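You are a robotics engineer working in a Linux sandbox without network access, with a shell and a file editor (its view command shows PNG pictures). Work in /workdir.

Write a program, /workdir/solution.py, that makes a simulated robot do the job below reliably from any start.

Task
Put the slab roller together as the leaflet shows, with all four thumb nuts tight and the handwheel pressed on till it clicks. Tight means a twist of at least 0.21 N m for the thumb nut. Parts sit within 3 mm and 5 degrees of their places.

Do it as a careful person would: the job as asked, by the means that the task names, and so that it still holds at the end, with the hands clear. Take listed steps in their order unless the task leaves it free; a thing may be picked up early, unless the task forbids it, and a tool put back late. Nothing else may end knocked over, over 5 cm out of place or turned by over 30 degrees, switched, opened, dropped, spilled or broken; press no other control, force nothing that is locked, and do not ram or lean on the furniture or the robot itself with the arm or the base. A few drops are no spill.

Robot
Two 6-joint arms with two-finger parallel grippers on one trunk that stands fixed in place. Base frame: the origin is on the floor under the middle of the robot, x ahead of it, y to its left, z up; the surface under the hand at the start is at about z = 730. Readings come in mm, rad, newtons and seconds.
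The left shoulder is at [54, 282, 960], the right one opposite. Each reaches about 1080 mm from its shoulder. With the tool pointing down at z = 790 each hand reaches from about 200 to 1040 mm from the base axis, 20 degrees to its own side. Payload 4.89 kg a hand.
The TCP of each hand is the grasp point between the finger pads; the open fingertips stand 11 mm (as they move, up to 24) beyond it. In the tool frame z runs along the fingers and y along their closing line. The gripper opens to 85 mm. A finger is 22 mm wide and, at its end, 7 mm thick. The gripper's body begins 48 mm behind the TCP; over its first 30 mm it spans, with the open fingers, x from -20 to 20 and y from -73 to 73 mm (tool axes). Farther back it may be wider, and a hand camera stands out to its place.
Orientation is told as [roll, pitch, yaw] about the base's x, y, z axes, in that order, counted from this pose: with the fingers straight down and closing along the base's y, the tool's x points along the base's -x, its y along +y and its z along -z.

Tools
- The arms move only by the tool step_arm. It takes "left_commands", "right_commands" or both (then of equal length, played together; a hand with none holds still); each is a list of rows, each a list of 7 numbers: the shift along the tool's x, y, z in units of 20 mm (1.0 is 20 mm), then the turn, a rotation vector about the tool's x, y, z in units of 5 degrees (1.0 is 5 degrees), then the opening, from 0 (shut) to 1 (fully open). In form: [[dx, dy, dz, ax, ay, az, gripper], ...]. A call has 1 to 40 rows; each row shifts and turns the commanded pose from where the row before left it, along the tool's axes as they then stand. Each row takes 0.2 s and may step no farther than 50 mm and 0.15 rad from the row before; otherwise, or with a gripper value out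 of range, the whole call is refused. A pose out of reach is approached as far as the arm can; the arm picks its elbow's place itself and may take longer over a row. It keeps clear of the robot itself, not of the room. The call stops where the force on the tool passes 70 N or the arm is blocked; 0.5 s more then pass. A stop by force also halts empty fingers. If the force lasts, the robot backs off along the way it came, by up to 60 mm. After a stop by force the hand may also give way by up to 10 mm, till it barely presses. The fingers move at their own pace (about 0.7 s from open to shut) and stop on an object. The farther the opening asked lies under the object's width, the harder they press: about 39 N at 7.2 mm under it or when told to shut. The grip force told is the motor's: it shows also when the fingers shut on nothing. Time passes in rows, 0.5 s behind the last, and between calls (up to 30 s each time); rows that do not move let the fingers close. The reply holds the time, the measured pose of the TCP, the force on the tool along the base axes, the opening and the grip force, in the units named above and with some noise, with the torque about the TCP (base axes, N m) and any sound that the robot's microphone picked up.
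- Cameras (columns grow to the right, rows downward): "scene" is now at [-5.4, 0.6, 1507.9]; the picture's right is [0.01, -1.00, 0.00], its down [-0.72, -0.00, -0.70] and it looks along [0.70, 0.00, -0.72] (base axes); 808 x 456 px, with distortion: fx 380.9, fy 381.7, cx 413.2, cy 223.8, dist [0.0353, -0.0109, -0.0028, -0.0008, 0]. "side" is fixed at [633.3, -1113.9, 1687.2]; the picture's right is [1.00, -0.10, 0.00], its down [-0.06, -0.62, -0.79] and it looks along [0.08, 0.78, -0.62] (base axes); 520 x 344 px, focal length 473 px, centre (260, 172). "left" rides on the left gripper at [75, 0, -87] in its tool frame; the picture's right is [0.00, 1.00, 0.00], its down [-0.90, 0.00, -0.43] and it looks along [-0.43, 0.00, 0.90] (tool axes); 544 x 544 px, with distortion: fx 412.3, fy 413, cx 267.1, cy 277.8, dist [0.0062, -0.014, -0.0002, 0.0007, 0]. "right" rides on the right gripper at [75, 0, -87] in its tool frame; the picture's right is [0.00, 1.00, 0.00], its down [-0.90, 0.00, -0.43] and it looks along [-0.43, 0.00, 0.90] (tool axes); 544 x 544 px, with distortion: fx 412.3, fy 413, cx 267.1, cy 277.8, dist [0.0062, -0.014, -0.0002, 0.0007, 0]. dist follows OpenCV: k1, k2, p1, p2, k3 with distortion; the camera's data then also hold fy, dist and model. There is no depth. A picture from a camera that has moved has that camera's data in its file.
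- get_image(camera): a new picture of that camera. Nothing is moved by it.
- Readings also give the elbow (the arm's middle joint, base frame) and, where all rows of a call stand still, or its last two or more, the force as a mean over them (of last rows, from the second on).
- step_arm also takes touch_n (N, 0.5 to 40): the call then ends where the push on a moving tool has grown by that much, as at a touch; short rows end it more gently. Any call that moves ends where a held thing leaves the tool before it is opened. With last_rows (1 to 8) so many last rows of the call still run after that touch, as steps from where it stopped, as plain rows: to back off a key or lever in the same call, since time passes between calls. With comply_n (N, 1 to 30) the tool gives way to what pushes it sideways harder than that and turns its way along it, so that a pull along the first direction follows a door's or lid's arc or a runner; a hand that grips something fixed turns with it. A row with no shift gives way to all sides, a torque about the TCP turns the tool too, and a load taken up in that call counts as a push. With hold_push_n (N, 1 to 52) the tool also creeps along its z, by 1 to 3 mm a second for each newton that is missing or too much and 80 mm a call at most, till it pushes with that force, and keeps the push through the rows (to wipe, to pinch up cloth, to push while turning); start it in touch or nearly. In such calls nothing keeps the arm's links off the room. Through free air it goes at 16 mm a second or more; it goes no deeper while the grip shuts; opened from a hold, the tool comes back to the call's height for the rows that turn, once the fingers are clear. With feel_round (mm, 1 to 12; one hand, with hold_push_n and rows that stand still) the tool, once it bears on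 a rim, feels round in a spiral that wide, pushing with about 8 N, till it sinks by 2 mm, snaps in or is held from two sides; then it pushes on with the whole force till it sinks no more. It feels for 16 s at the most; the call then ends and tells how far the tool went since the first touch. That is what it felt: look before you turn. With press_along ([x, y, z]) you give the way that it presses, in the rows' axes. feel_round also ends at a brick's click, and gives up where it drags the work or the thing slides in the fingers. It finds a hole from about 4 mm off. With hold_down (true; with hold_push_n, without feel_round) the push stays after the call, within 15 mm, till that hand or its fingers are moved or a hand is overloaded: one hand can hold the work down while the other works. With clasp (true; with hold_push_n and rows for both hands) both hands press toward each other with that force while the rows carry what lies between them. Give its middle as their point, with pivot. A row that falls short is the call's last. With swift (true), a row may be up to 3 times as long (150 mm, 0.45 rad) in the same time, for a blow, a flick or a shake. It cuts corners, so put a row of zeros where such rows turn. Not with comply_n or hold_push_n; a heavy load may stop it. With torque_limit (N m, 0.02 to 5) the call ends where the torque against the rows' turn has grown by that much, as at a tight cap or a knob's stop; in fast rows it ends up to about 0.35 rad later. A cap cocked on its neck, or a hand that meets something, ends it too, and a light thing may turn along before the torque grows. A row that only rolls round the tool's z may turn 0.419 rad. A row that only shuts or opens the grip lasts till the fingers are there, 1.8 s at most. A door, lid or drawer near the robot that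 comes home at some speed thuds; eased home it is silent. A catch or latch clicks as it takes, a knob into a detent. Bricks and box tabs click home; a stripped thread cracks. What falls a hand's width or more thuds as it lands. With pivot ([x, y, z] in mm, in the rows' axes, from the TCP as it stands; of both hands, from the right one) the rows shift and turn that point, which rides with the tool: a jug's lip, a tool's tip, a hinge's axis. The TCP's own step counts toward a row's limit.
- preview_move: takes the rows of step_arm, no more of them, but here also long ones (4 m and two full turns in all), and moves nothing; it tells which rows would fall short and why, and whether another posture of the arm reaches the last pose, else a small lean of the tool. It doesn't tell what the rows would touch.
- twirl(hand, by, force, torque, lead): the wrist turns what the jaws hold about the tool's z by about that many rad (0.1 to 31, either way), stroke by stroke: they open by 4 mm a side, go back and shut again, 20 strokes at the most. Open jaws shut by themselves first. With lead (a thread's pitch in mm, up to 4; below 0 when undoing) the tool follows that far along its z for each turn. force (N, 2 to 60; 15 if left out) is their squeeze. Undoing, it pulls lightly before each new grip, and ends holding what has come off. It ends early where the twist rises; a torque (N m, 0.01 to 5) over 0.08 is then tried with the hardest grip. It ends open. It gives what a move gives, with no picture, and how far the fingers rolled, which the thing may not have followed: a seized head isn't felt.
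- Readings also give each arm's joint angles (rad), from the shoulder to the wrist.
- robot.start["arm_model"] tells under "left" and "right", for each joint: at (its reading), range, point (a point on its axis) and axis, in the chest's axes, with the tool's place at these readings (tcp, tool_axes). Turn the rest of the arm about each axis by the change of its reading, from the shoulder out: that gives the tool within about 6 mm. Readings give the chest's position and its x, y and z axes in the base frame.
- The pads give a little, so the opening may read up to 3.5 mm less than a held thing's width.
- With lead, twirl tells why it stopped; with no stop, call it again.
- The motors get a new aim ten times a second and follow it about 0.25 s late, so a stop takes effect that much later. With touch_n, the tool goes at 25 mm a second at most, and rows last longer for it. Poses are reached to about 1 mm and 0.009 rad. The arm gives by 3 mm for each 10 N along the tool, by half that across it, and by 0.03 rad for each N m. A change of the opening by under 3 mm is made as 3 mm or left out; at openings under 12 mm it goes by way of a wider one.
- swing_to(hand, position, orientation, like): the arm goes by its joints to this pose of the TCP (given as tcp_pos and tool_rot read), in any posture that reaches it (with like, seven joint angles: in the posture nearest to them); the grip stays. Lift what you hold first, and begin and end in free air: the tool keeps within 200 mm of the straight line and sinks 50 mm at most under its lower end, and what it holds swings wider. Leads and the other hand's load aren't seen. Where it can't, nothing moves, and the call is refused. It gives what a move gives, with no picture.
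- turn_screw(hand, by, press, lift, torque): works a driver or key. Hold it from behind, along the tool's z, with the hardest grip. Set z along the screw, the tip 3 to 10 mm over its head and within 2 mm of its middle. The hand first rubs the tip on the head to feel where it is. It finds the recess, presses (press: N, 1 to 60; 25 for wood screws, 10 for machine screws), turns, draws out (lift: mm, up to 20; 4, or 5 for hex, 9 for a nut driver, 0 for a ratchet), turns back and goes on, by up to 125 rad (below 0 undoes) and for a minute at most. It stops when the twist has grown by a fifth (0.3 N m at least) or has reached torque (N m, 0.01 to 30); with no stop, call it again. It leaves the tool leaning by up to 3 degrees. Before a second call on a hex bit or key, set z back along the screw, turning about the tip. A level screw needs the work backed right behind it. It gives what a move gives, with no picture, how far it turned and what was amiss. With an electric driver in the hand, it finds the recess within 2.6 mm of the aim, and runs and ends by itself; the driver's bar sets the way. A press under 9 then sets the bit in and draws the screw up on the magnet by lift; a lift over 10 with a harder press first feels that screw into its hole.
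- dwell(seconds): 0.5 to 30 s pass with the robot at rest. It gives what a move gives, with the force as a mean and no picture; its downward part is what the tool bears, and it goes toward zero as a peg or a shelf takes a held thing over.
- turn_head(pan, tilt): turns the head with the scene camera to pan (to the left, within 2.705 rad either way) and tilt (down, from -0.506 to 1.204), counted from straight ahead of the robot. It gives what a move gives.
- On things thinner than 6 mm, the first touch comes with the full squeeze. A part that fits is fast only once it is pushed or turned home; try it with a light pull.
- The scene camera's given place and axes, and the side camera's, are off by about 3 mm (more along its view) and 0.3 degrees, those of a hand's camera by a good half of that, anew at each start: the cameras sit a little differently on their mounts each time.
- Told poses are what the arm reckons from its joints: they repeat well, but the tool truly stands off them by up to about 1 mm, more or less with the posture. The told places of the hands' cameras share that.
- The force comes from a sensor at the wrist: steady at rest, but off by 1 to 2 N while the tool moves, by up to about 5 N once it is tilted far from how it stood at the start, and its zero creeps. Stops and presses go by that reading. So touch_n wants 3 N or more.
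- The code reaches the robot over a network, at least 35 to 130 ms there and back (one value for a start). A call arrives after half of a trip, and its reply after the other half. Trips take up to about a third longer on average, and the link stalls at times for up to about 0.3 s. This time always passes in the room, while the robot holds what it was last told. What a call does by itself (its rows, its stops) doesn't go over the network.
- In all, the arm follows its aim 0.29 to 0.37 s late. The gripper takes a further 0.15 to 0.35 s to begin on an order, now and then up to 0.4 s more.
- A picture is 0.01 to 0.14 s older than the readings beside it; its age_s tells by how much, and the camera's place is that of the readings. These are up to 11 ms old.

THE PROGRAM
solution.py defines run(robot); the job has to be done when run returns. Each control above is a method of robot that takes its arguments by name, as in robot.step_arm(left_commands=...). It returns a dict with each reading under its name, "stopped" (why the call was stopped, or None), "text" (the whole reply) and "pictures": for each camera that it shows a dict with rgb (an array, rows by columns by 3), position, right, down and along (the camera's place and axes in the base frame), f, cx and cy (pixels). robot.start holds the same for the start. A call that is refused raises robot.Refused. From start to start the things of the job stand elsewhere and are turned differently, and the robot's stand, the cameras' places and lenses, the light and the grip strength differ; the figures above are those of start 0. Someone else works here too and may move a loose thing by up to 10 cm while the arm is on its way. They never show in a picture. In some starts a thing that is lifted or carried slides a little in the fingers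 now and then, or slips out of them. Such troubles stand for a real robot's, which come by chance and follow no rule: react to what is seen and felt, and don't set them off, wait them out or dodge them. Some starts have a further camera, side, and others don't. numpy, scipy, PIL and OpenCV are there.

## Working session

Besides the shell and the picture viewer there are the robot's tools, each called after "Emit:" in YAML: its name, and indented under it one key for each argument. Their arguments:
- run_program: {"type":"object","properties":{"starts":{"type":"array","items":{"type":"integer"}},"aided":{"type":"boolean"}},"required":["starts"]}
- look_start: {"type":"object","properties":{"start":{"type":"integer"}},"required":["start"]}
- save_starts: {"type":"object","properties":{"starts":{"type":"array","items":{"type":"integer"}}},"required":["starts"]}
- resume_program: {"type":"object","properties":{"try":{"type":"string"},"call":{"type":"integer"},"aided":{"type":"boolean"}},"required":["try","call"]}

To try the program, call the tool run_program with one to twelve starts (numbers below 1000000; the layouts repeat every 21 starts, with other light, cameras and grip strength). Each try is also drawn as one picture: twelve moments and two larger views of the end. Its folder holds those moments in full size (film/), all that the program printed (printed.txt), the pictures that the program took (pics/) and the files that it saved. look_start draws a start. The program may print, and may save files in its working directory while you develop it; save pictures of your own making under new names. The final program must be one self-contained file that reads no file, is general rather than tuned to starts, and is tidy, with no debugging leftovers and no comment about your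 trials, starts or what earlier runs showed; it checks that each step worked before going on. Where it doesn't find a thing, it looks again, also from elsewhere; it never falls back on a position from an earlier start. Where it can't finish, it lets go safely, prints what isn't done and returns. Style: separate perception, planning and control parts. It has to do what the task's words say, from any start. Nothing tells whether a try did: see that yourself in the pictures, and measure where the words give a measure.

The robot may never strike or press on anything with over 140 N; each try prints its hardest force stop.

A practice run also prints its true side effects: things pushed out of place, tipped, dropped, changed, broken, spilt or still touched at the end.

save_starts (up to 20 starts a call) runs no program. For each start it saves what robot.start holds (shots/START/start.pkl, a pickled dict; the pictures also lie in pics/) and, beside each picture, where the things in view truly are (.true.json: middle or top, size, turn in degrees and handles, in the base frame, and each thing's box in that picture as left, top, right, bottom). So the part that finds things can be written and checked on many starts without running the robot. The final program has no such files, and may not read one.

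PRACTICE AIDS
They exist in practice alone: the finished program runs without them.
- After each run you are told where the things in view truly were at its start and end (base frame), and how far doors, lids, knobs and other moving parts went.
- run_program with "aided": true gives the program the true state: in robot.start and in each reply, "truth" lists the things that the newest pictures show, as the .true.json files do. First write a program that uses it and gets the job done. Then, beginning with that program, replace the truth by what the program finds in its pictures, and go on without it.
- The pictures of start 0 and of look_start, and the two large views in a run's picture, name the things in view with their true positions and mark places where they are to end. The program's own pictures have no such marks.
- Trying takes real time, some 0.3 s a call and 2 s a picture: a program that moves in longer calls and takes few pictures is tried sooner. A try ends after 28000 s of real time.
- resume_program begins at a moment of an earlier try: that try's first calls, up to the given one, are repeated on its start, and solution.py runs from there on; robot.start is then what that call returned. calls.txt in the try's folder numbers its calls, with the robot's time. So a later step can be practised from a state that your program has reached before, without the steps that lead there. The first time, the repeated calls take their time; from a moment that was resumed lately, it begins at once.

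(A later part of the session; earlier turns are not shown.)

```bash
cd /workdir; cat src/c_perception.py
```

```text
# =====================================================================================
# Perception.  Colours tell roughly where a thing is; its edges then tell exactly.
# =====================================================================================

DEGREE = math.pi / 180
RESTING = vec(6, 6, 1.0, 0.4 * DEGREE, 0.4 * DEGREE, 6 * DEGREE)
ANYHOW = vec(6, 6, 6, 12 * DEGREE, 12 * DEGREE, 12 * DEGREE)
STEADY = vec(0.4, 0.4, 0.3, 0.04 * DEGREE, 0.04 * DEGREE, 0.08 * DEGREE)


def ramp(values, low, high):
    return np.clip((values - low) / (high - low), 0, 1)


class Lens:
    """What has been learnt about one camera: how it sits on its mount, its arm's error, its colour cast."""

    def __init__(self):
        self.mount = np.eye(4)
        self.offset = np.zeros(3)
        self.cast = vec(0.05, 0.045)


class View:
    """One picture, freed of distortion, with its camera.  opening is given for a hand's camera."""

    def __init__(self, picture, lens, opening=None):
        self.lens, self.opening = lens, opening
        self.focal, self.centre = vec(picture["f"], picture.get("fy", picture["f"])), vec(picture["cx"], picture["cy"])
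        K = np.array([[self.focal[0], 0, self.centre[0]], [0, self.focal[1], self.centre[1]], [0, 0, 1]])
        rgb = np.ascontiguousarray(picture["rgb"], np.uint8)
        self.size = np.array(rgb.shape[1::-1])
        maps = cv2.initUndistortRectifyMap(K, vec(*picture.get("dist", np.zeros(5))), None, K, rgb.shape[1::-1],
                                           cv2.CV_32FC1)
        self.rgb = cv2.remap(rgb, *maps, cv2.INTER_CUBIC, borderMode=cv2.BORDER_REPLICATE)
        u, _, vt = np.linalg.svd(np.array([picture["right"], picture["down"], picture["along"]], float).T)
        self.told = pose(picture["position"], u @ vt)

    @property
    def T(self):
        return shifted(self.told @ self.lens.mount, self.lens.offset)

    @property
    def tool(self):
        return shifted(self.told @ inverse(HAND_CAMERA), self.lens.offset)

    @property
    def blinds(self):
        return [] if self.opening is None else [(hand_shape(round(self.opening), whole=False), self.tool)]

    def project(self, points):
        """Pixels and depths of points."""
        q = apply(inverse(self.T), points)
        return q[..., :2] / np.maximum(q[..., 2:], 1.0) * self.focal + self.centre, q[..., 2]

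    def shows(self, points, border=4):
        uv, depth = self.project(points)
        return (depth > 25) & (uv > border).all(-1) & (uv < self.size - 1 - border).all(-1)

    def sees(self, points, others):
        """Which points are in the picture and hidden neither by the hand nor by other things."""
        seen, eye = self.shows(points), self.T[:3, 3]
        for things, grow in ((others, -0.3), (self.blinds, 1.0)):
            for shape, T in things:
                if not seen.any():
                    break
                back = inverse(T)
                local, local_eye = apply(back, points[seen]), apply(back, eye)
                if ((np.minimum(local.min(0), local_eye) < shape.bounds[1]).all()
                        and (np.maximum(local.max(0), local_eye) > shape.bounds[0]).all()):
                    seen[seen] = ~shape.hides(local_eye, local, grow)
        return seen

    def read(self, image, points):
        """An image's values at points; those outside of the picture get its border's."""
        camera = inverse(self.T)
        q = camera[:3, :3].astype(np.float32) @ points.reshape(-1, 3).T.astype(np.float32)
        q += camera[:3, 3:].astype(np.float32)
        depth = np.maximum(q[2], 1)
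        u, v = (np.clip(q[i] / depth * float(self.focal[i]) + float(self.centre[i] + 0.5), 0,
                        int(self.size[i]) - 1).astype(np.int32) for i in range(2))
        return image.take(v * int(self.size[0]) + u).reshape(points.shape[:-1])

    def cover(self, things):
        """The mask of the pixels that things cover."""
        mask = np.zeros(self.rgb.shape[:2], np.uint8)
        for shape, T in things:
            for corners in shape.hulls():
                uv, depth = self.project(apply(T, corners))
                if depth.min() > 10:
                    cv2.fillConvexPoly(mask, cv2.convexHull(np.clip(uv, -9000, 9000).round().astype(np.int32)), 1)
        return cv2.dilate(mask, np.ones((3, 3), np.uint8)) > 0

    def tints(self):
        """Red over green, green over blue (both without the cast) and brightness, as logarithms."""
        q = np.log(cv2.GaussianBlur(self.rgb, (0, 0), 0.9).astype(np.float32) + 4)
        return (q[..., 0] - q[..., 1] - np.float32(self.lens.cast[0]),
                q[..., 1] - q[..., 2] - np.float32(self.lens.cast[1]), np.maximum(np.maximum(q[..., 0], q[..., 1]), q[..., 2]))

    def learn_cast(self):
        """Take the commonest near-grey in the picture for true grey."""
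        rg, gb, bright = (a[::3, ::3] for a in self.tints())
        lit = (bright > math.log(80)) & (bright < math.log(225))
        tints, grey = np.c_[rg[lit], gb[lit]], np.zeros(2)
        for width in (0.1, 0.07, 0.05, 0.03):
            near = tints[np.abs(tints - grey).max(1) < width]
            if len(near) > 300:
                grey = np.median(near, 0)
        self.lens.cast = self.lens.cast + grey

    def colour(self, name):
        """For each pixel, how well it fits a colour, from 0 to 1."""
        rg, gb, bright = self.tints()
        grey = ramp(np.maximum(np.abs(rg) * 1.2, np.abs(gb)), 0.17, 0.08)
        tan = ramp(gb, 0.08, 0.15) * ramp(gb, 0.42, 0.32) * ramp(rg, -0.04, 0.03) * ramp(rg, 0.3, 0.2)
        ground = bright[(np.maximum(grey, tan) > 0.5) & (bright > math.log(65))][::7]
        bright = bright - (np.median(ground) if ground.size > 70 else math.log(130))
        if name == "blue":
            return ramp(rg + gb, -0.1, -0.28)
        if name == "red":
            return ramp(rg, 0.3, 0.55) * ramp(gb - 0.7 * rg, 0.1, -0.1)
        if name == "orange":
            return ramp(rg, 0.2, 0.35) * ramp(gb - 0.7 * rg, -0.1, 0.1)
        if name == "yellow":
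            return ramp(gb, 0.33, 0.5) * ramp(rg - 0.2 * gb, 0.25, 0.12)
        if name == "dark":
            return np.maximum(grey, ramp(bright, -0.9, -1.5) * ramp(np.abs(rg + gb), 0.4, 0.2)) * ramp(bright, 0, -0.6)
        if name == "pale":
            return grey * ramp(bright, -0.75, 0.15)
        return tan

    def edges_across(self, uv, normals, radius):
        """The three clearest edges along each normal: their offsets in pixels and their strengths."""
        def slopes(image, offsets):
            total = 0
            for aside in (-1.5, 0, 1.5):
                at = (uv[:, None] + normals[:, None] * offsets[..., None]
                      + aside * normals[:, None, ::-1] * (-1, 1)).astype(np.float32)
                total = total + cv2.remap(image, at[..., 0], at[..., 1], cv2.INTER_CUBIC,
                                          borderMode=cv2.BORDER_REPLICATE)
            return np.linalg.norm(total[:, 2:] - total[:, :-2], axis=2) / 3

        rows = np.arange(len(uv))[:, None]
        steps = np.arange(-radius - 1, radius + 1.01, 0.5)
        slope = slopes(self.smooth, np.tile(steps, (len(uv), 1)))
        peaks = np.where((slope[:, 1:-1] >= slope[:, :-2]) & (slope[:, 1:-1] > slope[:, 2:]), slope[:, 1:-1], 0)
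        best = np.argsort(-np.minimum(peaks, 20) + 0.02 * np.abs(steps[2:-2]), axis=1)[:, :3]
        offsets, strengths = steps[2:-2][best], peaks[rows, best]
        if radius <= 4:
            # Blur acts on light, not on pixel values, so only there does an edge keep its place.
            fine = np.arange(-2, 2.01, 0.5)
            for k in range(2):
                slope = slopes(self.light, offsets[:, k, None] + fine)
                i = slope[:, 1:-1].argmax(1)[:, None] + 1
                a, b, c = (slope[rows, i + j][:, 0] for j in (-1, 0, 1))
                offsets[:, k] += fine[i[:, 0] + 1] + np.clip(0.25 * (a - c) / np.minimum(a - 2 * b + c, -1e-9),
                                                             -0.25, 0.25)
        return offsets, strengths

    def smooth(self):
        return cv2.GaussianBlur(self.rgb.astype(np.float32), (0, 0), 0.7)

    def light(self):
        return cv2.GaussianBlur((self.rgb.astype(np.float32) / 255) ** 2.1, (0, 0), 0.7)


class Outline:
    """The visible edge points of a shape in one view, with the picture's edges near each."""

    def __init__(self, view, shape, T, others, radius, on_hand=False):
        self.view = view
        local, tangents = shape.edges(apply(inverse(T), view.T[:3, 3]))
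        points = apply(T, local)
        uv, depth = view.project(points)
        along = view.project(points + 0.1 * tangents @ T[:3, :3].T)[0] - uv
        length = np.linalg.norm(along, axis=1)
        keep = view.shows(points) if on_hand else view.sees(points, [(shape, T)] + others)
        keep &= length * depth / view.focal[0] > 0.025
        self.local, self.uv = local[keep], uv[keep]
        self.normals = along[keep, ::-1] * (-1, 1) / length[keep, None]
        if len(self.local):
            self.offsets, strengths = view.edges_across(self.uv, self.normals, radius)
            self.trust = ramp(strengths, 1.5, 9.0)
            self.clear = strengths > 2.5

    def misfits(self, T):
        moved = ((self.view.project(apply(T, self.local))[0] - self.uv) * self.normals).sum(1)
        return self.offsets - moved[:, None]

    def pull(self, T, blur):
        """Each point's misfit, its weight, and its derivatives by the shape's and the camera's pose."""
        misfits = self.misfits(T)
        weights = self.trust * np.exp(-0.5 * (misfits / blur) ** 2)
        total = weights.sum(1)
        misfit = (weights * misfits).sum(1) / (total + 1e-9)
        points, camera = apply(T, self.local), self.view.T
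        q = apply(inverse(camera), points)
        g = self.normals * self.view.focal / q[:, 2:]
        g = np.c_[g, -(g * q[:, :2]).sum(1) / q[:, 2]]
        outer = g @ camera[:3, :3].T
        return (misfit, total / (total + 0.25) / max(blur, 1.0) ** 2,
                np.c_[outer, np.cross(points - T[:3, 3], outer)], -np.c_[g, np.cross(q, g)])

    def matched(self, T):
        return (self.clear & (np.abs(self.misfits(T)) < 0.8)).any(1)


def outlines(views, shape, T, others, radius, on_hand=False):
    found = (Outline(view, shape, T, others, radius, on_hand) for view in views)
    return [outline for outline in found if len(outline.local)]


def nudged(T, step):
    return pose(T[:3, 3] + step[:3], turn(step[3:]) @ T[:3, :3])


def offset_from(T, start):
    return np.r_[T[:3, 3] - start[:3, 3], turn_of(T[:3, :3] @ start[:3, :3].T)]


def fit_pose(views, shape, T, others, leeway, radii=(10, 4, 2), axes=np.eye(3), expected=None):
    """Move a shape till its edges lie on the pictures'.

    leeway is how far it may be from the expected pose (by default T), along and about axes.
    Returns the pose and the share of its visible edge points that found an edge.
    """
    expected = T if expected is None else expected
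    both = np.kron(np.eye(2), axes)
    prior = both @ np.diag(leeway ** -2.0) @ both.T
    found = []
    for radius in radii:
        found = outlines(views, shape, T, others, radius)
        for blur in np.geomspace(radius * 0.5, max(radius * 0.15, 0.5), 5):
            H, b = prior.copy(), -prior @ offset_from(T, expected)
            for outline in found:
                misfit, weight, J, _ = outline.pull(T, blur)
                H += J.T @ (J * weight[:, None])
                b += J.T @ (weight * misfit)
            T = nudged(T, np.linalg.solve(H, b))
    hits = [outline.matched(T) for outline in found]
    return T, sum(h.sum() for h in hits) / max(sum(len(h) for h in hits), 25)


def calibrate(views, base, others):
    """Fit a hand camera's mount and the base's pose together, by the base and the open fingers."""
    lens, pads, start = views[0].lens, pad_edges(), base
    prior = vec(8, 8, 4, 0.3 * DEGREE, 0.3 * DEGREE, 3 * DEGREE, 2, 2, 3, *[0.2 * DEGREE] * 3) ** -2.0
    for radius in (14, 10, 6, 4, 2, 2):
        found = [(outline, None) for outline in outlines(views, BASE_SHAPE, base, others, radius)]
        for view in views:
            found += [(outline, view.tool) for outline in outlines([view], pads, view.tool, [], radius, True)]
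        for blur in np.geomspace(radius * 0.5, max(radius * 0.15, 0.5), 4):
            H = np.diag(prior)
            b = -prior * np.r_[offset_from(base, start), offset_from(lens.mount, np.eye(4))]
            for outline, tool in found:
                misfit, weight, J, J_mount = outline.pull(base if tool is None else tool, blur)
                J = np.c_[J * (tool is None), J_mount]
                H += J.T @ (J * weight[:, None])
                b += J.T @ (weight * misfit)
            step = np.linalg.solve(H, b)
            base, lens.mount = nudged(base, step[:6]), lens.mount @ pose(step[6:9], turn(step[9:]))
    return fit_pose(views, BASE_SHAPE, base, others, STEADY, (2,))


class Stencil:
    """One colour in several views, without the pixels that known things cover."""

    def __init__(self, views, colour, known):
        self.maps = {}
        for view in views:
            free = ~view.cover(known + view.blinds)
            free[[0, -1]], free[:, [0, -1]] = False, False
            self.maps[view] = (free * (view.colour(colour) + 1j)).astype(np.complex64)

    def share(self, points):
        """The mean colour at each set of points, less where few of them show."""
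        total = sum(view.read(values, points).mean(-1) for view, values in self.maps.items())
        return total.real / (total.imag + 0.1)

    def scorer(self, kind, near):
        """A function that tells how well a part at poses near one fills the colour and ends with it."""
        inside, outside = probes(kind)
        around = {}
        for view in best_views(self.maps, near[:3, 3]):
            eye = apply(inverse(near), view.T[:3, 3])
            around[view] = outside[~kind.shape.hides(eye, 2 * outside - eye, 2.5)][:48]

        def score(places, turns):
            within = without = 0
            for view, points in around.items():
                seen = view.read(self.maps[view], places[:, None] + np.vstack([inside, points]) @ turns.swapaxes(1, 2))
                within, without = within + seen[:, :len(inside)].mean(1), without + seen[:, len(inside):].mean(1)
            return within.real / (within.imag + 0.1) - 0.8 * (without.real + 0.04) / (without.imag + 0.1)

        return score


def best_views(views, point):
    """The few views that show a place from nearest."""
    showing = [view for view in views if view.shows(point, -20)] or list(views)[:1]
    return sorted(showing, key=lambda view: np.linalg.norm(view.T[:3, 3] - point))[:3]


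def spread_out(points, count):
    """So many of the points, each as far as can be from those before it."""
    chosen, distance = [], np.linalg.norm(points, axis=1)
    for _ in range(count):
        chosen.append(points[distance.argmax()])
        away = np.linalg.norm(points - chosen[-1], axis=1)
        distance = np.minimum(distance, away) if len(chosen) > 1 else away
    return np.array(chosen)


@functools.lru_cache(None)
def probes(kind):
    """Points just within a part's coloured body and points a little outside of it."""
    body = Shape()
    body.boxes, body.rods = kind.shape.boxes[:1], kind.shape.rods if kind is WHEEL else kind.shape.rods[:1]
    if body.boxes:
        body.rods = []
    skin, rim = body.skin(8.0), 4.5
    points = np.random.default_rng(0).uniform(skin.min(0) - 2 * rim, skin.max(0) + 2 * rim, (20000, 3))
    depth = body.distance(points)
    return (spread_out(points[(depth < -1.0) & (depth > -4.0)], 56),
            spread_out(points[(depth > rim) & (depth < 1.5 * rim)], 160))


def search(stencil, kind, spots, rests):
    """Poses, the likeliest first, at which a part that rests on one of the spots (a grid) fits the colour."""
    step = np.linalg.norm(spots[1, 0, :2] - spots[0, 0, :2])
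    along, radius, found = heading(spots[1, 0] - spots[0, 0]), int(kind.reach / step) + 5, []
    for rest in rests:
        middles = spots + Z * kind.height(rest)
        colour = stencil.share(middles[:, :, None]).astype(np.float32)
        upright = kind.spin is not None and abs(rest[2, kind.spin]) > 0.99
        yaws = [0.0] if upright else np.arange(0, math.pi, np.clip(7.0 / kind.reach, 0.09, 0.5))
        scores = []
        for yaw in yaws:
            inside = np.zeros((2 * radius + 1,) * 2, np.uint8)
            cells = (probes(kind)[0] @ (turn(Z * yaw) @ rest).T)[:, 1::-1] / step + radius
            cv2.fillConvexPoly(inside, cv2.convexHull(cells.round().astype(np.int32)), 1)
            outside = cv2.dilate(inside, disc(4)) - cv2.dilate(inside, disc(2))
            scores.append(cv2.filter2D(colour, -1, inside / inside.sum() - 0.7 * outside / outside.sum(),
                                       borderType=cv2.BORDER_CONSTANT))
        best, which = np.max(scores, 0), np.argmax(scores, 0)
        for cell in zip(*np.nonzero((best > 0.2) & (best == cv2.dilate(best, disc(3))))):
            found.append((best[cell], pose(middles[cell], turn(Z * (along + yaws[which[cell]])) @ rest)))
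    return [T for _, T in sorted(found, key=lambda option: -option[0])]


def shake(score, T, leeway, axes=np.eye(3)):
    """The best score of the poses within a leeway, and that pose."""
    random, spread, mean = np.random.default_rng(0), leeway.copy(), np.zeros(6)
    for _ in range(7):
        steps = random.normal(mean, spread, (160, 6))
        turns = Rotation.from_rotvec(steps[:, 3:] @ axes.T).as_matrix() @ T[:3, :3]
        scores = score(T[:3, 3] + steps[:, :3] @ axes.T, turns)
        best = steps[np.argsort(0.002 * ((steps / leeway) ** 2).sum(1) - scores)[:16]]
        mean, spread = best.mean(0), 0.7 * best.std(0) + 0.3 * spread
    return np.median(scores), nudged(T, np.r_[axes @ mean[:3], axes @ mean[3:]])


def grid(low, high, z, step):
    """Points over a level rectangle, by x and y."""
    x, y = np.meshgrid(*[np.arange(a, b + 1e-6, step) for a, b in zip(low, high)], indexing="ij")
    return np.stack([x, y, np.full(x.shape, z)], -1)


def disc(radius):
    return cv2.getStructuringElement(cv2.MORPH_ELLIPSE, (2 * radius + 1,) * 2)


def find_base(views):
    """The base's pose from afar, or None."""
    cells = grid((250, -700), (1150, 700), NOMINAL_TABLE + BOARD_THICK + PLATE_THICK, 3)
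    blue = (Stencil(views, "blue", []).share(cells[:, :, None]) > 0.45).astype(np.uint8)
    blue = cv2.morphologyEx(cv2.morphologyEx(blue, cv2.MORPH_CLOSE, disc(4)), cv2.MORPH_OPEN, disc(15))
    count, labels = cv2.connectedComponents(blue)
    orange = Stencil(views, "orange", [])
    strip = np.c_[np.full(20, 3 - PLATE_X), np.linspace(-100, 100, 20), np.zeros(20)]
    best, best_score = None, 0.9
    for label in range(1, count):
        middle, size, angle = cv2.minAreaRect(cells[labels == label][:, :2].astype(np.float32))
        if abs(size[0] + size[1] - 2 * (PLATE_X + PLATE_Y)) > 70:
            continue
        for quarter in range(4):
            T = pose((*middle, cells[0, 0, 2]), turn(Z * (angle * DEGREE + quarter * math.pi / 2)))
            T, share = fit_pose(views, BASE_SHAPE, T, [], RESTING * (1, 1, 2, 0.5, 0.5, 0.5), (4, 3, 2))
            score = share + orange.share(apply(T, strip)[None])[0]
            if score > best_score:
                best, best_score = T, score
    return best


def find_board(overview, views, base, others):
    """The corners of the wooden board's top in the base's frame: (low x, low y), (high x, high y)."""
    cells = grid((-260, -620), (260, 620), -PLATE_THICK, 4)
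    wood = Stencil([overview], "tan", []).share(apply(base, cells)[:, :, None]) > 0.45
    wood = cv2.morphologyEx(wood.astype(np.uint8), cv2.MORPH_OPEN, disc(1))
    wood[(np.abs(cells[..., 0]) < PLATE_X + 20) & (np.abs(cells[..., 1]) < PLATE_Y + 20)] = 1
    wood = cv2.morphologyEx(wood, cv2.MORPH_CLOSE, np.ones((1, 31), np.uint8))
    labels = cv2.connectedComponents(wood, connectivity=4)[1]
    wood = labels == labels[len(labels) // 2, labels.shape[1] // 2]
    corners = np.zeros((2, 2))
    for axis, along in enumerate((cells[:, 0, 0], cells[0, :, 1])):
        counts = wood.sum(1 - axis)
        corners[:, axis] = along[np.flatnonzero(counts > 0.35 * counts.max())[[0, -1]]]
    for end, axis in itertools.product(range(2), range(2)):
        ends = np.c_[corners, [-PLATE_THICK] * 2]
        ends[:, axis] = corners[end, axis]
        side = Shape()
        side.line(*ends)
        leeway = np.where(np.arange(6) == axis, 6.0, 1e-4)
        T, share = fit_pose(views, side, base, others, leeway, (10, 4, 2), base[:3, :3])
        if share > 0.4:
            corners[end, axis] += (inverse(base) @ T)[axis, 3]
    return corners


def find_leaflet(overview, base, board):
    """The pose of the leaflet that stands behind the board, or None: a busy card with a light rim."""
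    bright = overview.tints()[2]
    busy = ramp(cv2.GaussianBlur(np.abs(bright - cv2.GaussianBlur(bright, (0, 0), 2.5)), (0, 0), 2.5), 0.03, 0.08)
    wide, high = LEAFLET_WIDE / 2, LEAFLET_HIGH

    def rim(out):
        along = np.linspace(0.1, 0.9, 8)[:, None]
        corners = np.array([(0, -wide - out, -out), (0, wide + out, -out), (0, wide + out, high + out),
                            (0, -wide - out, high + out)])
        return np.vstack([a + (b - a) * along for a, b in zip(corners, np.roll(corners, 1, 0))])

    def read(image, points, places, turns):
        return overview.read(image, places[:, None] + points @ np.swapaxes(turns, -1, -2))

    def roughly(*poses):
        return (read(busy, rim(-30), *poses) - read(busy, rim(45), *poses)).mean(1)

    def exactly(*poses):
        step = read(bright, rim(-5), *poses) - read(bright, rim(8), *poses)
        return roughly(*poses) + 4 * np.clip(step, -0.1, 0.2).mean(1)

    spots = apply(base, grid((board[1, 0], board[0, 1] + 100), board[1] + (320, 100), -PLATE_THICK - BOARD_THICK, 16))
    spots, options = spots.reshape(-1, 3), []
    for yaw in np.arange(-42, 43, 6) * DEGREE:
        R = base[:3, :3] @ turn(Z * yaw) @ turn(Y * LEAFLET_LEAN)
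        scores = roughly(spots, R)
        options.append((scores.max(), pose(spots[scores.argmax()], R)))
    options = [shake(exactly, T, vec(10, 10, 0.01, 1e-4, 1e-4, 3 * DEGREE))
               for _, T in sorted(options, key=lambda option: -option[0])[:3]]
    score, T = max(options, key=lambda option: option[0])
    return T if score > 0.6 else None
```

```bash
cd /workdir; cat src/d_world.py src/f_control.py
```

```text
SURE, LIKELY, HOPELESS = 1.27, 1.0, 0.75


class Part:
    """A part of the kit.  T is None while it is missing; seat is set once it is fitted."""

    def __init__(self, kind):
        self.kind, self.T, self.seat = kind, None, None


class World:
    """Where things are, as far as the pictures have shown."""

    def __init__(self, base, board, leaflet):
        self.base, self.board = base, board
        self.fixtures = [(BASE_SHAPE, base)] + ([] if leaflet is None else [(LEAFLET_SHAPE, leaflet)])
        self.parts = [Part(kind) for kind in STEPS for _ in kind.seats]

    def things(self, *without):
        """Shapes and poses of all that is known."""
        return self.fixtures + [(part.kind.shape, part.T) for part in self.parts
                                if part.T is not None and part not in without]

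    def add_stands(self):
        """Take note of the chocks and the holder in which the round parts lie at first."""
        for part in self.parts:
            if part.kind.stand is not None and part.T is not None and part.kind.rest_of(part.T) == 0:
                foot = (*part.T[:2, 3], self.ground(part.T[:3, 3]))
                self.fixtures.append((part.kind.stand, pose(foot, turn(Z * (heading(part.T[:3, 1]) - math.pi / 2)))))

    def of(self, kind):
        return [part for part in self.parts if part.kind is kind]

    def ground(self, points, grow=0.0):
        """The height of the table, the board or the plate under each of the points."""
        q = apply(inverse(self.base), points)[..., :2]
        on_board = ((q > self.board[0] - grow) & (q < self.board[1] + grow)).all(-1)
        on_plate = (np.abs(q) < vec(PLATE_X, PLATE_Y) + grow).all(-1)
        return self.base[2, 3] - PLATE_THICK * ~on_plate - BOARD_THICK * ~on_board

    def lift_off(self, kind, T):
        """How far a part's lowest point stands over the ground."""
        skin = apply(T, kind.skin)
        return (skin[:, 2] - self.ground(skin, -1.0)).min()

    def spots(self, around=None, reach=150.0):
        """A grid of points on the ground, on and around the board or near a place."""
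        low, high = self.board[0] - (60, 90), self.board[1] + (220, 90)
        if around is not None:
            middle = apply(inverse(self.base), around)[:2]
            low, high = middle - reach, middle + reach
        spots = apply(self.base, grid(low, high, 0, 4))
        spots[..., 2] = self.ground(spots, 4.0)
        return spots

    def crowded(self, kind, T, others):
        """Whether a part there would be within something else."""
        inner = apply(T, probes(kind)[0])
        return any((shape.distance(apply(inverse(there), inner)) < -1.5).mean() > 0.08 for shape, there in others)

    def judge(self, stencil, kind, T, others, leeway):
        """Fit a part near T, whichever way round suits best; gives a score up to 1.6 and the pose."""
        views, options, tried = best_views(stencil.maps, T[:3, 3]), [], []
        for flip in half_turns(Z, X):
            start = T @ pose(R=flip)
            if all(gap(kind.nearest(start, other), other)[1] > 0.1 for other in tried):
                tried.append(start)
                fitted, share = fit_pose(views, kind.shape, start, others, leeway, (7, 4, 2))
                colour = stencil.scorer(kind, fitted)(fitted[None, :3, 3], fitted[None, :3, :3])[0]
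                floating = ramp(abs(self.lift_off(kind, fitted)), 2.5, 14.0)
                unusual = kind.rest_of(fitted) != 0
                options.append((share + 0.6 * min(colour / 0.65, 1) - 0.4 * floating - 0.05 * unusual, fitted))
        return max(options, key=lambda option: option[0])

    def examine(self, stencil, kind, T, others):
        """As judge, but where the fit is doubtful it also tries places and leanings nearby."""
        best = self.judge(stencil, kind, T, others, RESTING)
        if not HOPELESS < best[0] < SURE:
            return best
        T, scorer = best[1], stencil.scorer(kind, best[1])
        starts = [T] + [shifted(T, sign * 9 * T[:3, np.ptp(kind.skin, axis=0).argmax()]) for sign in SIGNS]
        if kind.leanings:
            turned_ones = [shake(scorer, pose(T[:3, 3], turn(Z * yaw * math.pi / 4) @ rest), ANYHOW / 2)
                           for rest in kind.leanings + kind.rests[1:2] for yaw in range(8)]
            starts = [T] + [start for _, start in sorted(turned_ones, key=lambda option: -option[0])[:7]]
        for start in starts:
            if best[0] < SURE + 0.05:
                best = max(best, self.judge(stencil, kind, start, others, ANYHOW), key=lambda option: option[0])
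        return best

    def stencil(self, views, kind, others):
        like_base = kind.colour in ("blue", "orange")
        return Stencil(views, kind.colour, [(shape, T) for shape, T in others if (shape is BASE_SHAPE and like_base)
                                            or (shape is not BASE_SHAPE and shape.bounds[1][2] > 5)])

    def find(self, views, kind, around=None):
        """Look for the missing parts of a kind, first in its usual way of lying."""
        missing, doubtful = [part for part in self.of(kind) if part.T is None], []
        stencil = self.stencil(views, kind, self.things()) if missing else None
        for rests in (kind.rests[:1], kind.rests[1:]):
            for T in search(stencil, kind, self.spots(around), rests)[:4 * len(missing) + 3] if missing else ():
                others = self.things()
                if not missing or self.crowded(kind, T, others):
                    continue
                colour, T = shake(stencil.scorer(kind, T), T, RESTING * (1, 1, 0.3, 1, 1, 1))
                if colour < 0.3 or (kind.leanings and any(gap(T, other)[0] < 8 for _, other in doubtful)):
                    continue
                score, T = self.examine(stencil, kind, T, others)
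                note("find", kind.name, round(colour, 2), round(score, 2), apply(inverse(self.base), T[:3, 3]))
                if score < SURE:
                    doubtful.append((score, T))
                elif not self.crowded(kind, T, others):
                    missing.pop().T = T
        for score, T in sorted(doubtful, key=lambda option: -option[0]):
            if missing and score > LIKELY and not self.crowded(kind, T, self.things()):
                missing.pop().T = T

    def find_all(self, views, around=None):
        for kind in (GAP, CAP, WHEEL, DRIVEN, GUARD, PLAIN, FEED, LOWER, NUT):
            self.find(views, kind, around)


# =====================================================================================
# Control.
# =====================================================================================

FAST, GENTLE, SLOW = 45.0, 16.0, 5.0


class Trouble(Exception):
    """A step did not work out."""


class Arm:
    """One arm.  It keeps track of the commanded pose, since the rows count from there."""

    def __init__(self, robot, side):
        self.robot, self.side, self.sign = robot, side, 1 if side == "left" else -1
        self.kinematics = Kinematics(robot.start, side)
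        self.lens, self.bias = Lens(), np.zeros(3)
        self.read(robot.start)
        self.aim, self.grip = self.tcp, min(self.opening, FULL_OPENING)

    def read(self, reply):
        self.reply, self.stopped = reply, reply["stopped"]
        self.told = pose(reply[f"{self.side}_tcp_pos"],
                         Rotation.from_euler("xyz", reply[f"{self.side}_tool_rot"]).as_matrix() @ TOOL_DOWN)
        self.force, self.torque = vec(*reply[f"{self.side}_wrist_force"]), vec(*reply[f"{self.side}_torque"])
        self.opening, self.joints = reply[f"{self.side}_opening"], vec(*reply[f"{self.side}_joint angles"])

    @property
    def tcp(self):
        return shifted(self.told, self.bias)

    def heard(self, sound):
        return any(line.startswith("heard") and sound in line for line in self.reply["text"].splitlines())

    def look(self):
        view = View(self.robot.get_image(camera=self.side)["pictures"][self.side], self.lens, self.opening)
        change = view.tool[:3, 3] - self.tcp[:3, 3]
        self.bias, self.aim = self.bias + change, shifted(self.aim, change)
        return view

    def play(self, poses, **options):
        """Step through the poses, one row each; tells whether all rows ran."""
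        for first in range(0, len(poses), 40):
            ahead = poses[first:first + 40]
            steps = [inverse(A) @ B for A, B in zip([self.aim] + ahead, ahead)]
            rows = [[*(step[:3, 3] / 20).tolist(), *(turn_of(step[:3, :3]) / (5 * DEGREE)).tolist(),
                     float(self.grip / FULL_OPENING)] for step in steps]
            self.read(self.robot.step_arm(**{f"{self.side}_commands": rows}, **options))
            if "comply_n" in options or (self.stopped and "row's line" not in self.stopped):
                self.aim = self.tcp
            elif "hold_push_n" in options:
                self.aim = pose(self.tcp[:3, 3], ahead[-1][:3, :3])
            elif self.stopped:
                self.aim = nearest_on([self.aim] + ahead, self.tcp[:3, 3])
            else:
                self.aim = ahead[-1]
            if self.stopped:
                return False
        return True

    def move(self, *goals, speed=FAST, **options):
        poses = []
        for goal in goals:
            poses += between(poses[-1] if poses else self.aim, goal, speed)
        return self.play(poses, **options)

    def push(self, by, speed=SLOW, **options):
        return self.move(shifted(self.aim, by), speed=speed, **options)

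    def jaws(self, opening):
        self.grip = float(np.clip(opening, 0, FULL_OPENING))
        return self.play([self.aim])

    def command(self, name, **arguments):
        self.read(getattr(self.robot, name)(hand=self.side, **arguments))
        self.aim = self.tcp
```

```bash
cd /workdir; cat src/e_planning.py
```

```text
# =====================================================================================
# Planning: which hand takes a part how, and by which way it gets there.
# =====================================================================================

MOST_LEAN = 52 * DEGREE
TIGHT, ROOMY, TRAVEL_ROOM = 1.5, 7.0, 16.0
LINK_RADIUS = 60.0

Grip = collections.namedtuple("Grip", "G width cost")  # G is the tool's pose in the part's frame
Stance = collections.namedtuple("Stance", "cost tool opening short")  # short: how far over its place a part is let go
Plan = collections.namedtuple("Plan", "cost arm part grip take put seat")


class Kinematics:
    """An arm's build, to tell beforehand which poses it reaches and where its links then are."""

    def __init__(self, start, side):
        model = start["arm_model"][side]
        chest = pose(start["chest position"], np.transpose(start["chest axes"]))
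        moving = [i for i, (low, high) in enumerate(model["range"]) if high > low]
        points, axes = apply(chest, np.array(model["point"])[moving]), np.array(model["axis"])[moving] @ chest[:3, :3].T
        tool, across = chest @ pose(model["tcp"], np.transpose(model["tool_axes"])), axes[1]
        self.shoulder, self.hand = points[0], (tool[:3, 3] - points[4]) @ tool[:3, 2]
        wrist = tool[:3, 3] - self.hand * tool[:3, 2]
        self.aside, self.link = (wrist - points[0]) @ across, (wrist - points[3]) @ unit(np.cross(across, tool[:3, 2]))
        self.upper, self.fore = (np.linalg.norm(np.cross(points[i + 1] - points[i], across)) for i in (1, 2))
        self.roll_limit = model["range"][-1][1] - 0.08
        self.roll_zero = (math.atan2(across @ tool[:3, 0], across @ tool[:3, 1])
                          - np.sign(axes[-1] @ tool[:3, 2]) * model["at"][-1])

    def _wrist(self, T):
        wrist = T[:3, 3] - self.hand * T[:3, 2]
        out = wrist - self.shoulder
        bearing = heading(out) - math.asin(self.aside / max(math.hypot(*out[:2]), abs(self.aside)))
        across = vec(-math.sin(bearing), math.cos(bearing), 0)
        sideways = vec(across[1] * T[2, 2], -across[0] * T[2, 2], across[0] * T[1, 2] - across[1] * T[0, 2])
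        knuckle = wrist - self.link * unit(sideways)
        return wrist, knuckle, knuckle - self.aside * across, across

    def stretch(self, T):
        """How far the arm is stretched out at a pose: 1 is straight."""
        return np.linalg.norm(self._wrist(T)[2] - self.shoulder) / (self.upper + self.fore)

    def roll(self, T):
        """How far the last joint has turned the tool about its z."""
        across = self._wrist(T)[3]
        return wrap(math.atan2(across @ T[:3, 0], across @ T[:3, 1]) - self.roll_zero)

    def reaches(self, T):
        return 0.3 < self.stretch(T) < 0.991 and abs(self.roll(T)) < self.roll_limit

    def pulled_in(self, T):
        """T, or the pose that the arm still reaches on the way from there to the shoulder."""
        inward = unit((self.shoulder - T[:3, 3]) * (1, 1, 0))
        for _ in range(8):
            excess = (self.stretch(T) - 0.9915) * (self.upper + self.fore)
            if excess < 0:
                break
            T = shifted(T, inward * (excess + 0.5))
        return T

    def links(self, T):
        """Middles of balls that cover the wrist and the near end of the forearm."""
        wrist, knuckle, end, across = self._wrist(T)
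        span = min(np.linalg.norm(end - self.shoulder), self.upper + self.fore)
        bend = math.acos(np.clip((span ** 2 + self.fore ** 2 - self.upper ** 2) / (2 * span * self.fore), -1, 1))
        back = turn(across * bend) @ unit(self.shoulder - end)
        return np.array([wrist, (wrist + knuckle) / 2, knuckle, (knuckle + end) / 2, end, end + 80 * back,
                         end + 160 * back])


class Room:
    """The obstacles as they stand."""

    def __init__(self, world, *without):
        self.world, self.things = world, world.things(*without)
        rim = slab((*world.board[0], -PLATE_THICK - 0.1), (*world.board[1], -PLATE_THICK)).points
        clouds = [apply(T, shape.skin(8.0 if shape is LEAFLET_SHAPE else 4.0)) for shape, T in self.things]
        points = np.vstack(clouds + [apply(world.base, rim)])
        inner = (points[:, 2] < world.ground(points, -3.0) + 0.5)
        self.points = points[~inner].astype(np.float32)
        self.tree = cKDTree(self.points)

    def clearance(self, shape, T, enough):
        """The distance of a shape from everything else, told up to enough."""
        corners = apply(T, shape.corners)
        nearest = min(enough, (corners[:, 2] - self.world.ground(corners)).min())
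        if nearest > 0:
            low, high = corners.min(0) - enough, corners.max(0) + enough
            points = self.points[self.points[:, 2] > low[2]]
            for axis in range(2):
                points = points[(points[:, axis] > low[axis]) & (points[:, axis] < high[axis])]
            points = apply(inverse(T), points)
            points = points[((points > shape.bounds[0] - enough) & (points < shape.bounds[1] + enough)).all(1)]
            if len(points):
                nearest = min(nearest, shape.distance(points).min())
        return nearest

    def arm_clearance(self, arm, T, opening, enough):
        links = arm.kinematics.links(T)
        apart = np.minimum(self.tree.query(links, distance_upper_bound=LINK_RADIUS + enough)[0],
                           links[:, 2] - self.world.ground(links)).min() - LINK_RADIUS
        return apart if apart < 0 else min(apart, self.clearance(hand_shape(round(opening)), T, enough))

    def in_sight(self, eye, points):
        """The share of the points that nothing hides from eye."""
        hidden = np.zeros(len(points), bool)
        for shape, T in self.things:
            hidden |= shape.hides(apply(inverse(T), eye), apply(inverse(T), points))
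        return 1 - hidden.mean()

    def free_spots(self, radius):
        """Points on the board around which it is bare for a radius, and by how much more."""
        world = self.world
        spots = apply(world.base, grid(world.board[0] + radius, world.board[1] - radius, -PLATE_THICK, 15))
        spots = spots.reshape(-1, 3)
        spots = spots[world.ground(spots) < spots[:, 2] + 1]
        standing = self.points[self.points[:, 2] > spots[0, 2] + 1]
        spare = cKDTree(standing[:, :2]).query(spots[:, :2])[0] - radius
        return spots[spare > 0], spare[spare > 0]


def lean_of(T):
    return math.acos(np.clip(-T[2, 2], -1, 1))


@functools.lru_cache(None)
def grips_of(kind):
    """All ways to hold a part, the best first."""
    grips = []
    for (point, across, width, cost), sign, step, bite in itertools.product(kind.pinches, SIGNS, range(24), kind.bites):
        along = turn(across * step * math.pi / 12) @ (-Z if abs(across[2]) < 0.5 else Y)
        if kind is WHEEL and along[2] > -0.7:
            continue
        if kind.spin is not None and (sign < 0 if kind is NUT else along[2] > 0 and kind is not WHEEL):
            continue
        R = np.c_[np.cross(sign * across, along), sign * across, along]
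        G = pose(point - along * (fingertip(width) - bite), R)
        palm = apply(inverse(G), kind.skin)
        if not ((palm[:, 2] < -44) & (np.abs(palm[:, 0]) < 23)).any() and palm[:, 2].min() > -78:
            grips.append(Grip(G, width, cost + 0.5 * kind.bites.index(bite)))
    return sorted(grips, key=lambda grip: grip.cost)


def stance_costs(arm, tools):
    """What speaks against each tool pose before obstacles are looked at; those out of question are left out."""
    options, tools = [], [T for T in tools if T[2, 2] < -math.cos(MOST_LEAN)]
    now = arm.kinematics.roll(arm.tcp) if tools else 0.0
    for T in tools:
        if arm.kinematics.reaches(T):
            options.append(((lean_of(T) / (30 * DEGREE)) ** 2 + float(ramp(arm.kinematics.stretch(T), 0.96, 0.99))
                            + 0.08 * abs(arm.kinematics.roll(T) - now), T))
    return sorted(options, key=lambda option: option[0])


def best_stance(room, arm, grip, options, spares, shorts, worst):
    """The best of the options at which the fingers can open and shut, if it costs less than worst."""
    best = None
    for (cost, T), short in sorted(itertools.product(options, shorts), key=lambda pair: pair[0][0] + pair[1] / 12):
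        cost += short / 12
        if cost >= worst:
            break
        T = shifted(T, Z * short)
        apart = room.arm_clearance(arm, T, grip.width, ROOMY)
        for index, spare in enumerate(spares if apart > TIGHT else ()):
            opening = min(grip.width + spare, FULL_OPENING)
            least = min(apart, room.clearance(hand_shape(round(opening)), T, ROOMY))
            total = cost + 0.5 * index + 2.5 * float(ramp(least, ROOMY, TIGHT)) ** 2
            if least > TIGHT and total < worst and (lean_of(T) < 0.1 or TIGHT < min(
                    room.clearance(hand_shape(round(opening)), shifted(T, by * 18), ROOMY) for by in (Z, -T[:3, 2]))):
                best, worst = Stance(total, T, opening, short), total
            if least >= apart:
                break
    return best


def take_options(arm, part, grip):
    tools = np.array(part.kind.alike(part.T) if part.kind.spin is not None else [part.T]) @ grip.G
    return [(cost, T) for cost, T in stance_costs(arm, tools) if arm.kinematics.reaches(shifted(T, Z * 25))]


def plan_take(room, arm, grip, options, worst):
    return best_stance(room, arm, grip, options, (14, 9, 6), (0,), worst)


def best_plan(world, arms, parts, puts_of, shorts, seat, worst):
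    """The cheapest way to take one of the parts and put it down at one of puts_of(arm, part, grip)."""
    best, rooms, options, puts = None, {part: Room(world, part) for part in parts}, [], {}
    for part, arm, grip in itertools.product(parts, arms, grips_of(parts[0].kind)):
        takes = take_options(arm, part, grip)
        if takes:
            far = np.linalg.norm(part.T[:2, 3] - arm.kinematics.shoulder[:2]) / 1000
            options.append((grip.cost + far + 0.3 * arm.parked, takes, part, arm, grip))
    for cost, takes, part, arm, grip in sorted(options, key=lambda option: option[0] + option[1][0][0]):
        if cost + takes[0][0] >= worst:
            break
        key = (arm, id(grip), part if seat is None else None)
        if key not in puts:
            puts[key] = best_stance(rooms[part], arm, grip, puts_of(arm, part, grip), (8, 4), shorts,
                                    worst - cost - takes[0][0])
        take = puts[key] and plan_take(rooms[part], arm, grip, takes, worst - cost - puts[key].cost)
        if take:
            worst = cost + take.cost + puts[key].cost
            best = Plan(worst, arm, part, grip, take, puts[key], seat)
    return best


def seat_options(world, arm, kind, grip, seat):
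    """The tool poses, with their costs, that bring a part into its seat."""
    tools = np.array(kind.alike(world.base @ seat)) @ grip.G
    tools = tools[tools[:, 2, 2] < -math.cos(2 * DEGREE if kind is NUT else 40 * DEGREE)]
    return [(cost, T) for cost, T in stance_costs(arm, tools)
            if arm.kinematics.reaches(shifted(T, way_in(world, kind) * -(kind.entry + 12)))]


def way_in(world, kind):
    return world.base[:3, 1] if kind is WHEEL else -Z


def plan_seating(world, arms, parts, seat):
    """A plan that takes one of the parts straight to a seat, or None."""
    shorts = {LOWER: range(12, 33, 5), GAP: (0, 6, 12), FEED: (0, 7, 20, 30)}.get(parts[0].kind, (0,))
    return best_plan(world, arms, parts, lambda arm, part, grip: seat_options(world, arm, part.kind, grip, seat),
                     shorts, seat, 10.0)


def resting_places(world, arms, part, seat, count=5):
    """A few bare spots on the board, from which a hand that reaches the seat can take the part."""
    kind = part.kind
    able = [arm for arm in arms if any(seat_options(world, arm, kind, grip, seat) for grip in grips_of(kind))] or arms
    spots, spare = Room(world, part).free_spots(0.8 * kind.reach + 8)
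    near = part.T[:3, 3] if part.T is not None else world.base[:3, 3]
    costs = np.linalg.norm(spots - near, axis=1) / 400 + 1.5 * ramp(spare, 55, 0)
    costs += [20 * max(0, min(arm.kinematics.stretch(tool_pose(spot + Z * 100)) for arm in able) - 0.94)
              for spot in spots]
    chosen = []
    for i in np.argsort(costs):
        if len(chosen) < count and all(np.linalg.norm(spots[i] - spot) > 60 for _, spot in chosen):
            chosen.append((costs[i], spots[i]))
    return chosen


def resting_options(arm, kind, grip, places, now):
    """The tool poses, with their costs, that lay a part down a step nearer to its usual way of lying."""
    options = []
    for index, rest in enumerate(kind.rests[:2 if now is None or now > 1 else 1]):
        turns = np.array([T[:3, :3] for T in kind.alike(pose(R=rest))]) @ grip.G[:3, :3]
        R = turns[turns[:, 2, 2].argmin()] @ grip.G[:3, :3].T
        if (R @ grip.G[:3, 2])[2] < -math.cos(MOST_LEAN):
            for cost, spot in places:
                tools = [pose(spot + Z * kind.height(R), turn(Z * yaw * math.pi / 6) @ R) @ grip.G for yaw in range(12)]
                options += [(cost + 3 * index + more, T) for more, T in stance_costs(arm, tools)]
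    return sorted(options, key=lambda option: option[0])


def plan_resting(world, arms, parts, seat):
    """A plan that lays one of the parts down where and how it is better to take, or None."""
    places = {part: resting_places(world, arms, part, seat) for part in parts}
    return best_plan(world, arms, parts, lambda arm, part, grip: resting_options(
        arm, part.kind, grip, places[part], part.kind.rest_of(part.T)), (0, 2.5, 5), None, 20.0)


def between(A, B, speed, roll=None):
    """Poses on the straight way to B, a row apart; roll is about how far the tool is to spin on it."""
    tip = swing(A[:3, 2], B[:3, 2])
    spin = heading(A[:3, :3].T @ turn(-tip) @ B[:3, 0])
    if roll is not None:
        spin = roll + wrap(spin - roll)
    turning = math.hypot(spin, np.linalg.norm(tip))
    count = max(1, math.ceil(np.linalg.norm(B[:3, 3] - A[:3, 3]) / speed - 1e-6), math.ceil(turning / 0.145))
    return [pose(A[:3, 3] + s * (B[:3, 3] - A[:3, 3]), turn(tip * s) @ A[:3, :3] @ turn(Z * spin * s))
            for s in np.arange(1, count + 1) / count]


def nearest_on(poses, point):
    """The pose on a path that lies nearest to a point."""
    options = []
    for A, B in zip(poses, poses[1:]):
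        way = B[:3, 3] - A[:3, 3]
        s = np.clip((point - A[:3, 3]) @ way / max(way @ way, 1e-9), 0, 1)
        options.append(nudged(A, s * offset_from(B, A)))
    return min(options, key=lambda T: np.linalg.norm(T[:3, 3] - point))


def plan_route(room, arm, start, goal, opening, load, speed):
    """The lowest clear way up, across and down to a goal, as poses a row apart, or None.

    load is the shape that the hand holds and its pose in the tool's frame, or None.
    """
    def apart(T):
        nearest = room.arm_clearance(arm, T, opening, TRAVEL_ROOM)
        return nearest if load is None else min(nearest, room.clearance(load[0], T @ load[1], TRAVEL_ROOM))

    def leg(A, B, step, roll=None):
        return [kinematics.pulled_in(T) for T in between(A, B, step, roll)]

    def upright_leg_is_clear(end, top):
        least = min(apart(end), ROOMY) - 0.7
        return all(apart(T) > (least if np.linalg.norm((T - end)[:2, 3]) < 0.5 else min(least + 3, ROOMY))
                   for T in leg(end, top, 20.0))

    kinematics = arm.kinematics
    roll = kinematics.roll(goal) - kinematics.roll(start)
    low, high = sorted((start[2, 3], goal[2, 3]))
    for level in np.arange(low, max(high, room.world.base[2, 3] + 340) + 25, 25):
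        tops = [shifted(T, Z * max(0, level - T[2, 3])) for T in (start, goal)]
        if (all(apart(T) > TRAVEL_ROOM - 0.1 for T in [kinematics.pulled_in(tops[0])] + leg(*tops, 24.0, roll))
                and all(upright_leg_is_clear(end, top) for end, top in zip((start, goal), tops) if top[2, 3] > end[2, 3])):
            return ((leg(start, tops[0], speed) if level > start[2, 3] else []) + leg(*tops, speed, roll)
                    + (leg(tops[1], goal, speed) if level > goal[2, 3] else []))
    return None


def look_pose(target, yaw, distance, lean=0.0):
    """The tool's pose whose camera has the target in the middle of its picture."""
    T = tool_pose((0, 0, 0), yaw, lean)
    return shifted(T, target - apply(T @ HAND_CAMERA, Z * distance))


def plan_look(room, arm, points, wanted, opening=FULL_OPENING, unlike=()):
    """A pose like the wanted one, in reach and in the clear, from which the camera sees the points, or None.

    Its line of sight differs from those of the poses in unlike.
    """
    target = points.mean(0)
    distance = np.linalg.norm(apply(wanted, HAND_CAMERA[:3, 3]) - target)
    options = [wanted] + [look_pose(target, yaw * math.pi / 6, distance + more, lean * DEGREE)
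                          for yaw in range(12) for lean in (-35, -18, 0, 18) for more in (0, 50, 110)]
    best, worst = None, np.inf
    for cost, T in sorted(((gap(T, wanted)[0] / 150 + gap(T, wanted)[1], T) for T in options), key=lambda o: o[0]):
        if cost >= worst:
            break
        sight = unit(apply(T, HAND_CAMERA[:3, 3]) - target)
        if (arm.kinematics.reaches(T) and room.arm_clearance(arm, T, opening, TRAVEL_ROOM) > (ROOMY if T is wanted else 15)
                and all(sight @ unit(apply(other, HAND_CAMERA[:3, 3]) - target) < 0.88 for other in unlike)):
            cost += 8 * max(0, 0.8 - room.in_sight(apply(T, HAND_CAMERA[:3, 3]), points))
            if cost < worst:
                best, worst = T, cost
    return best
```

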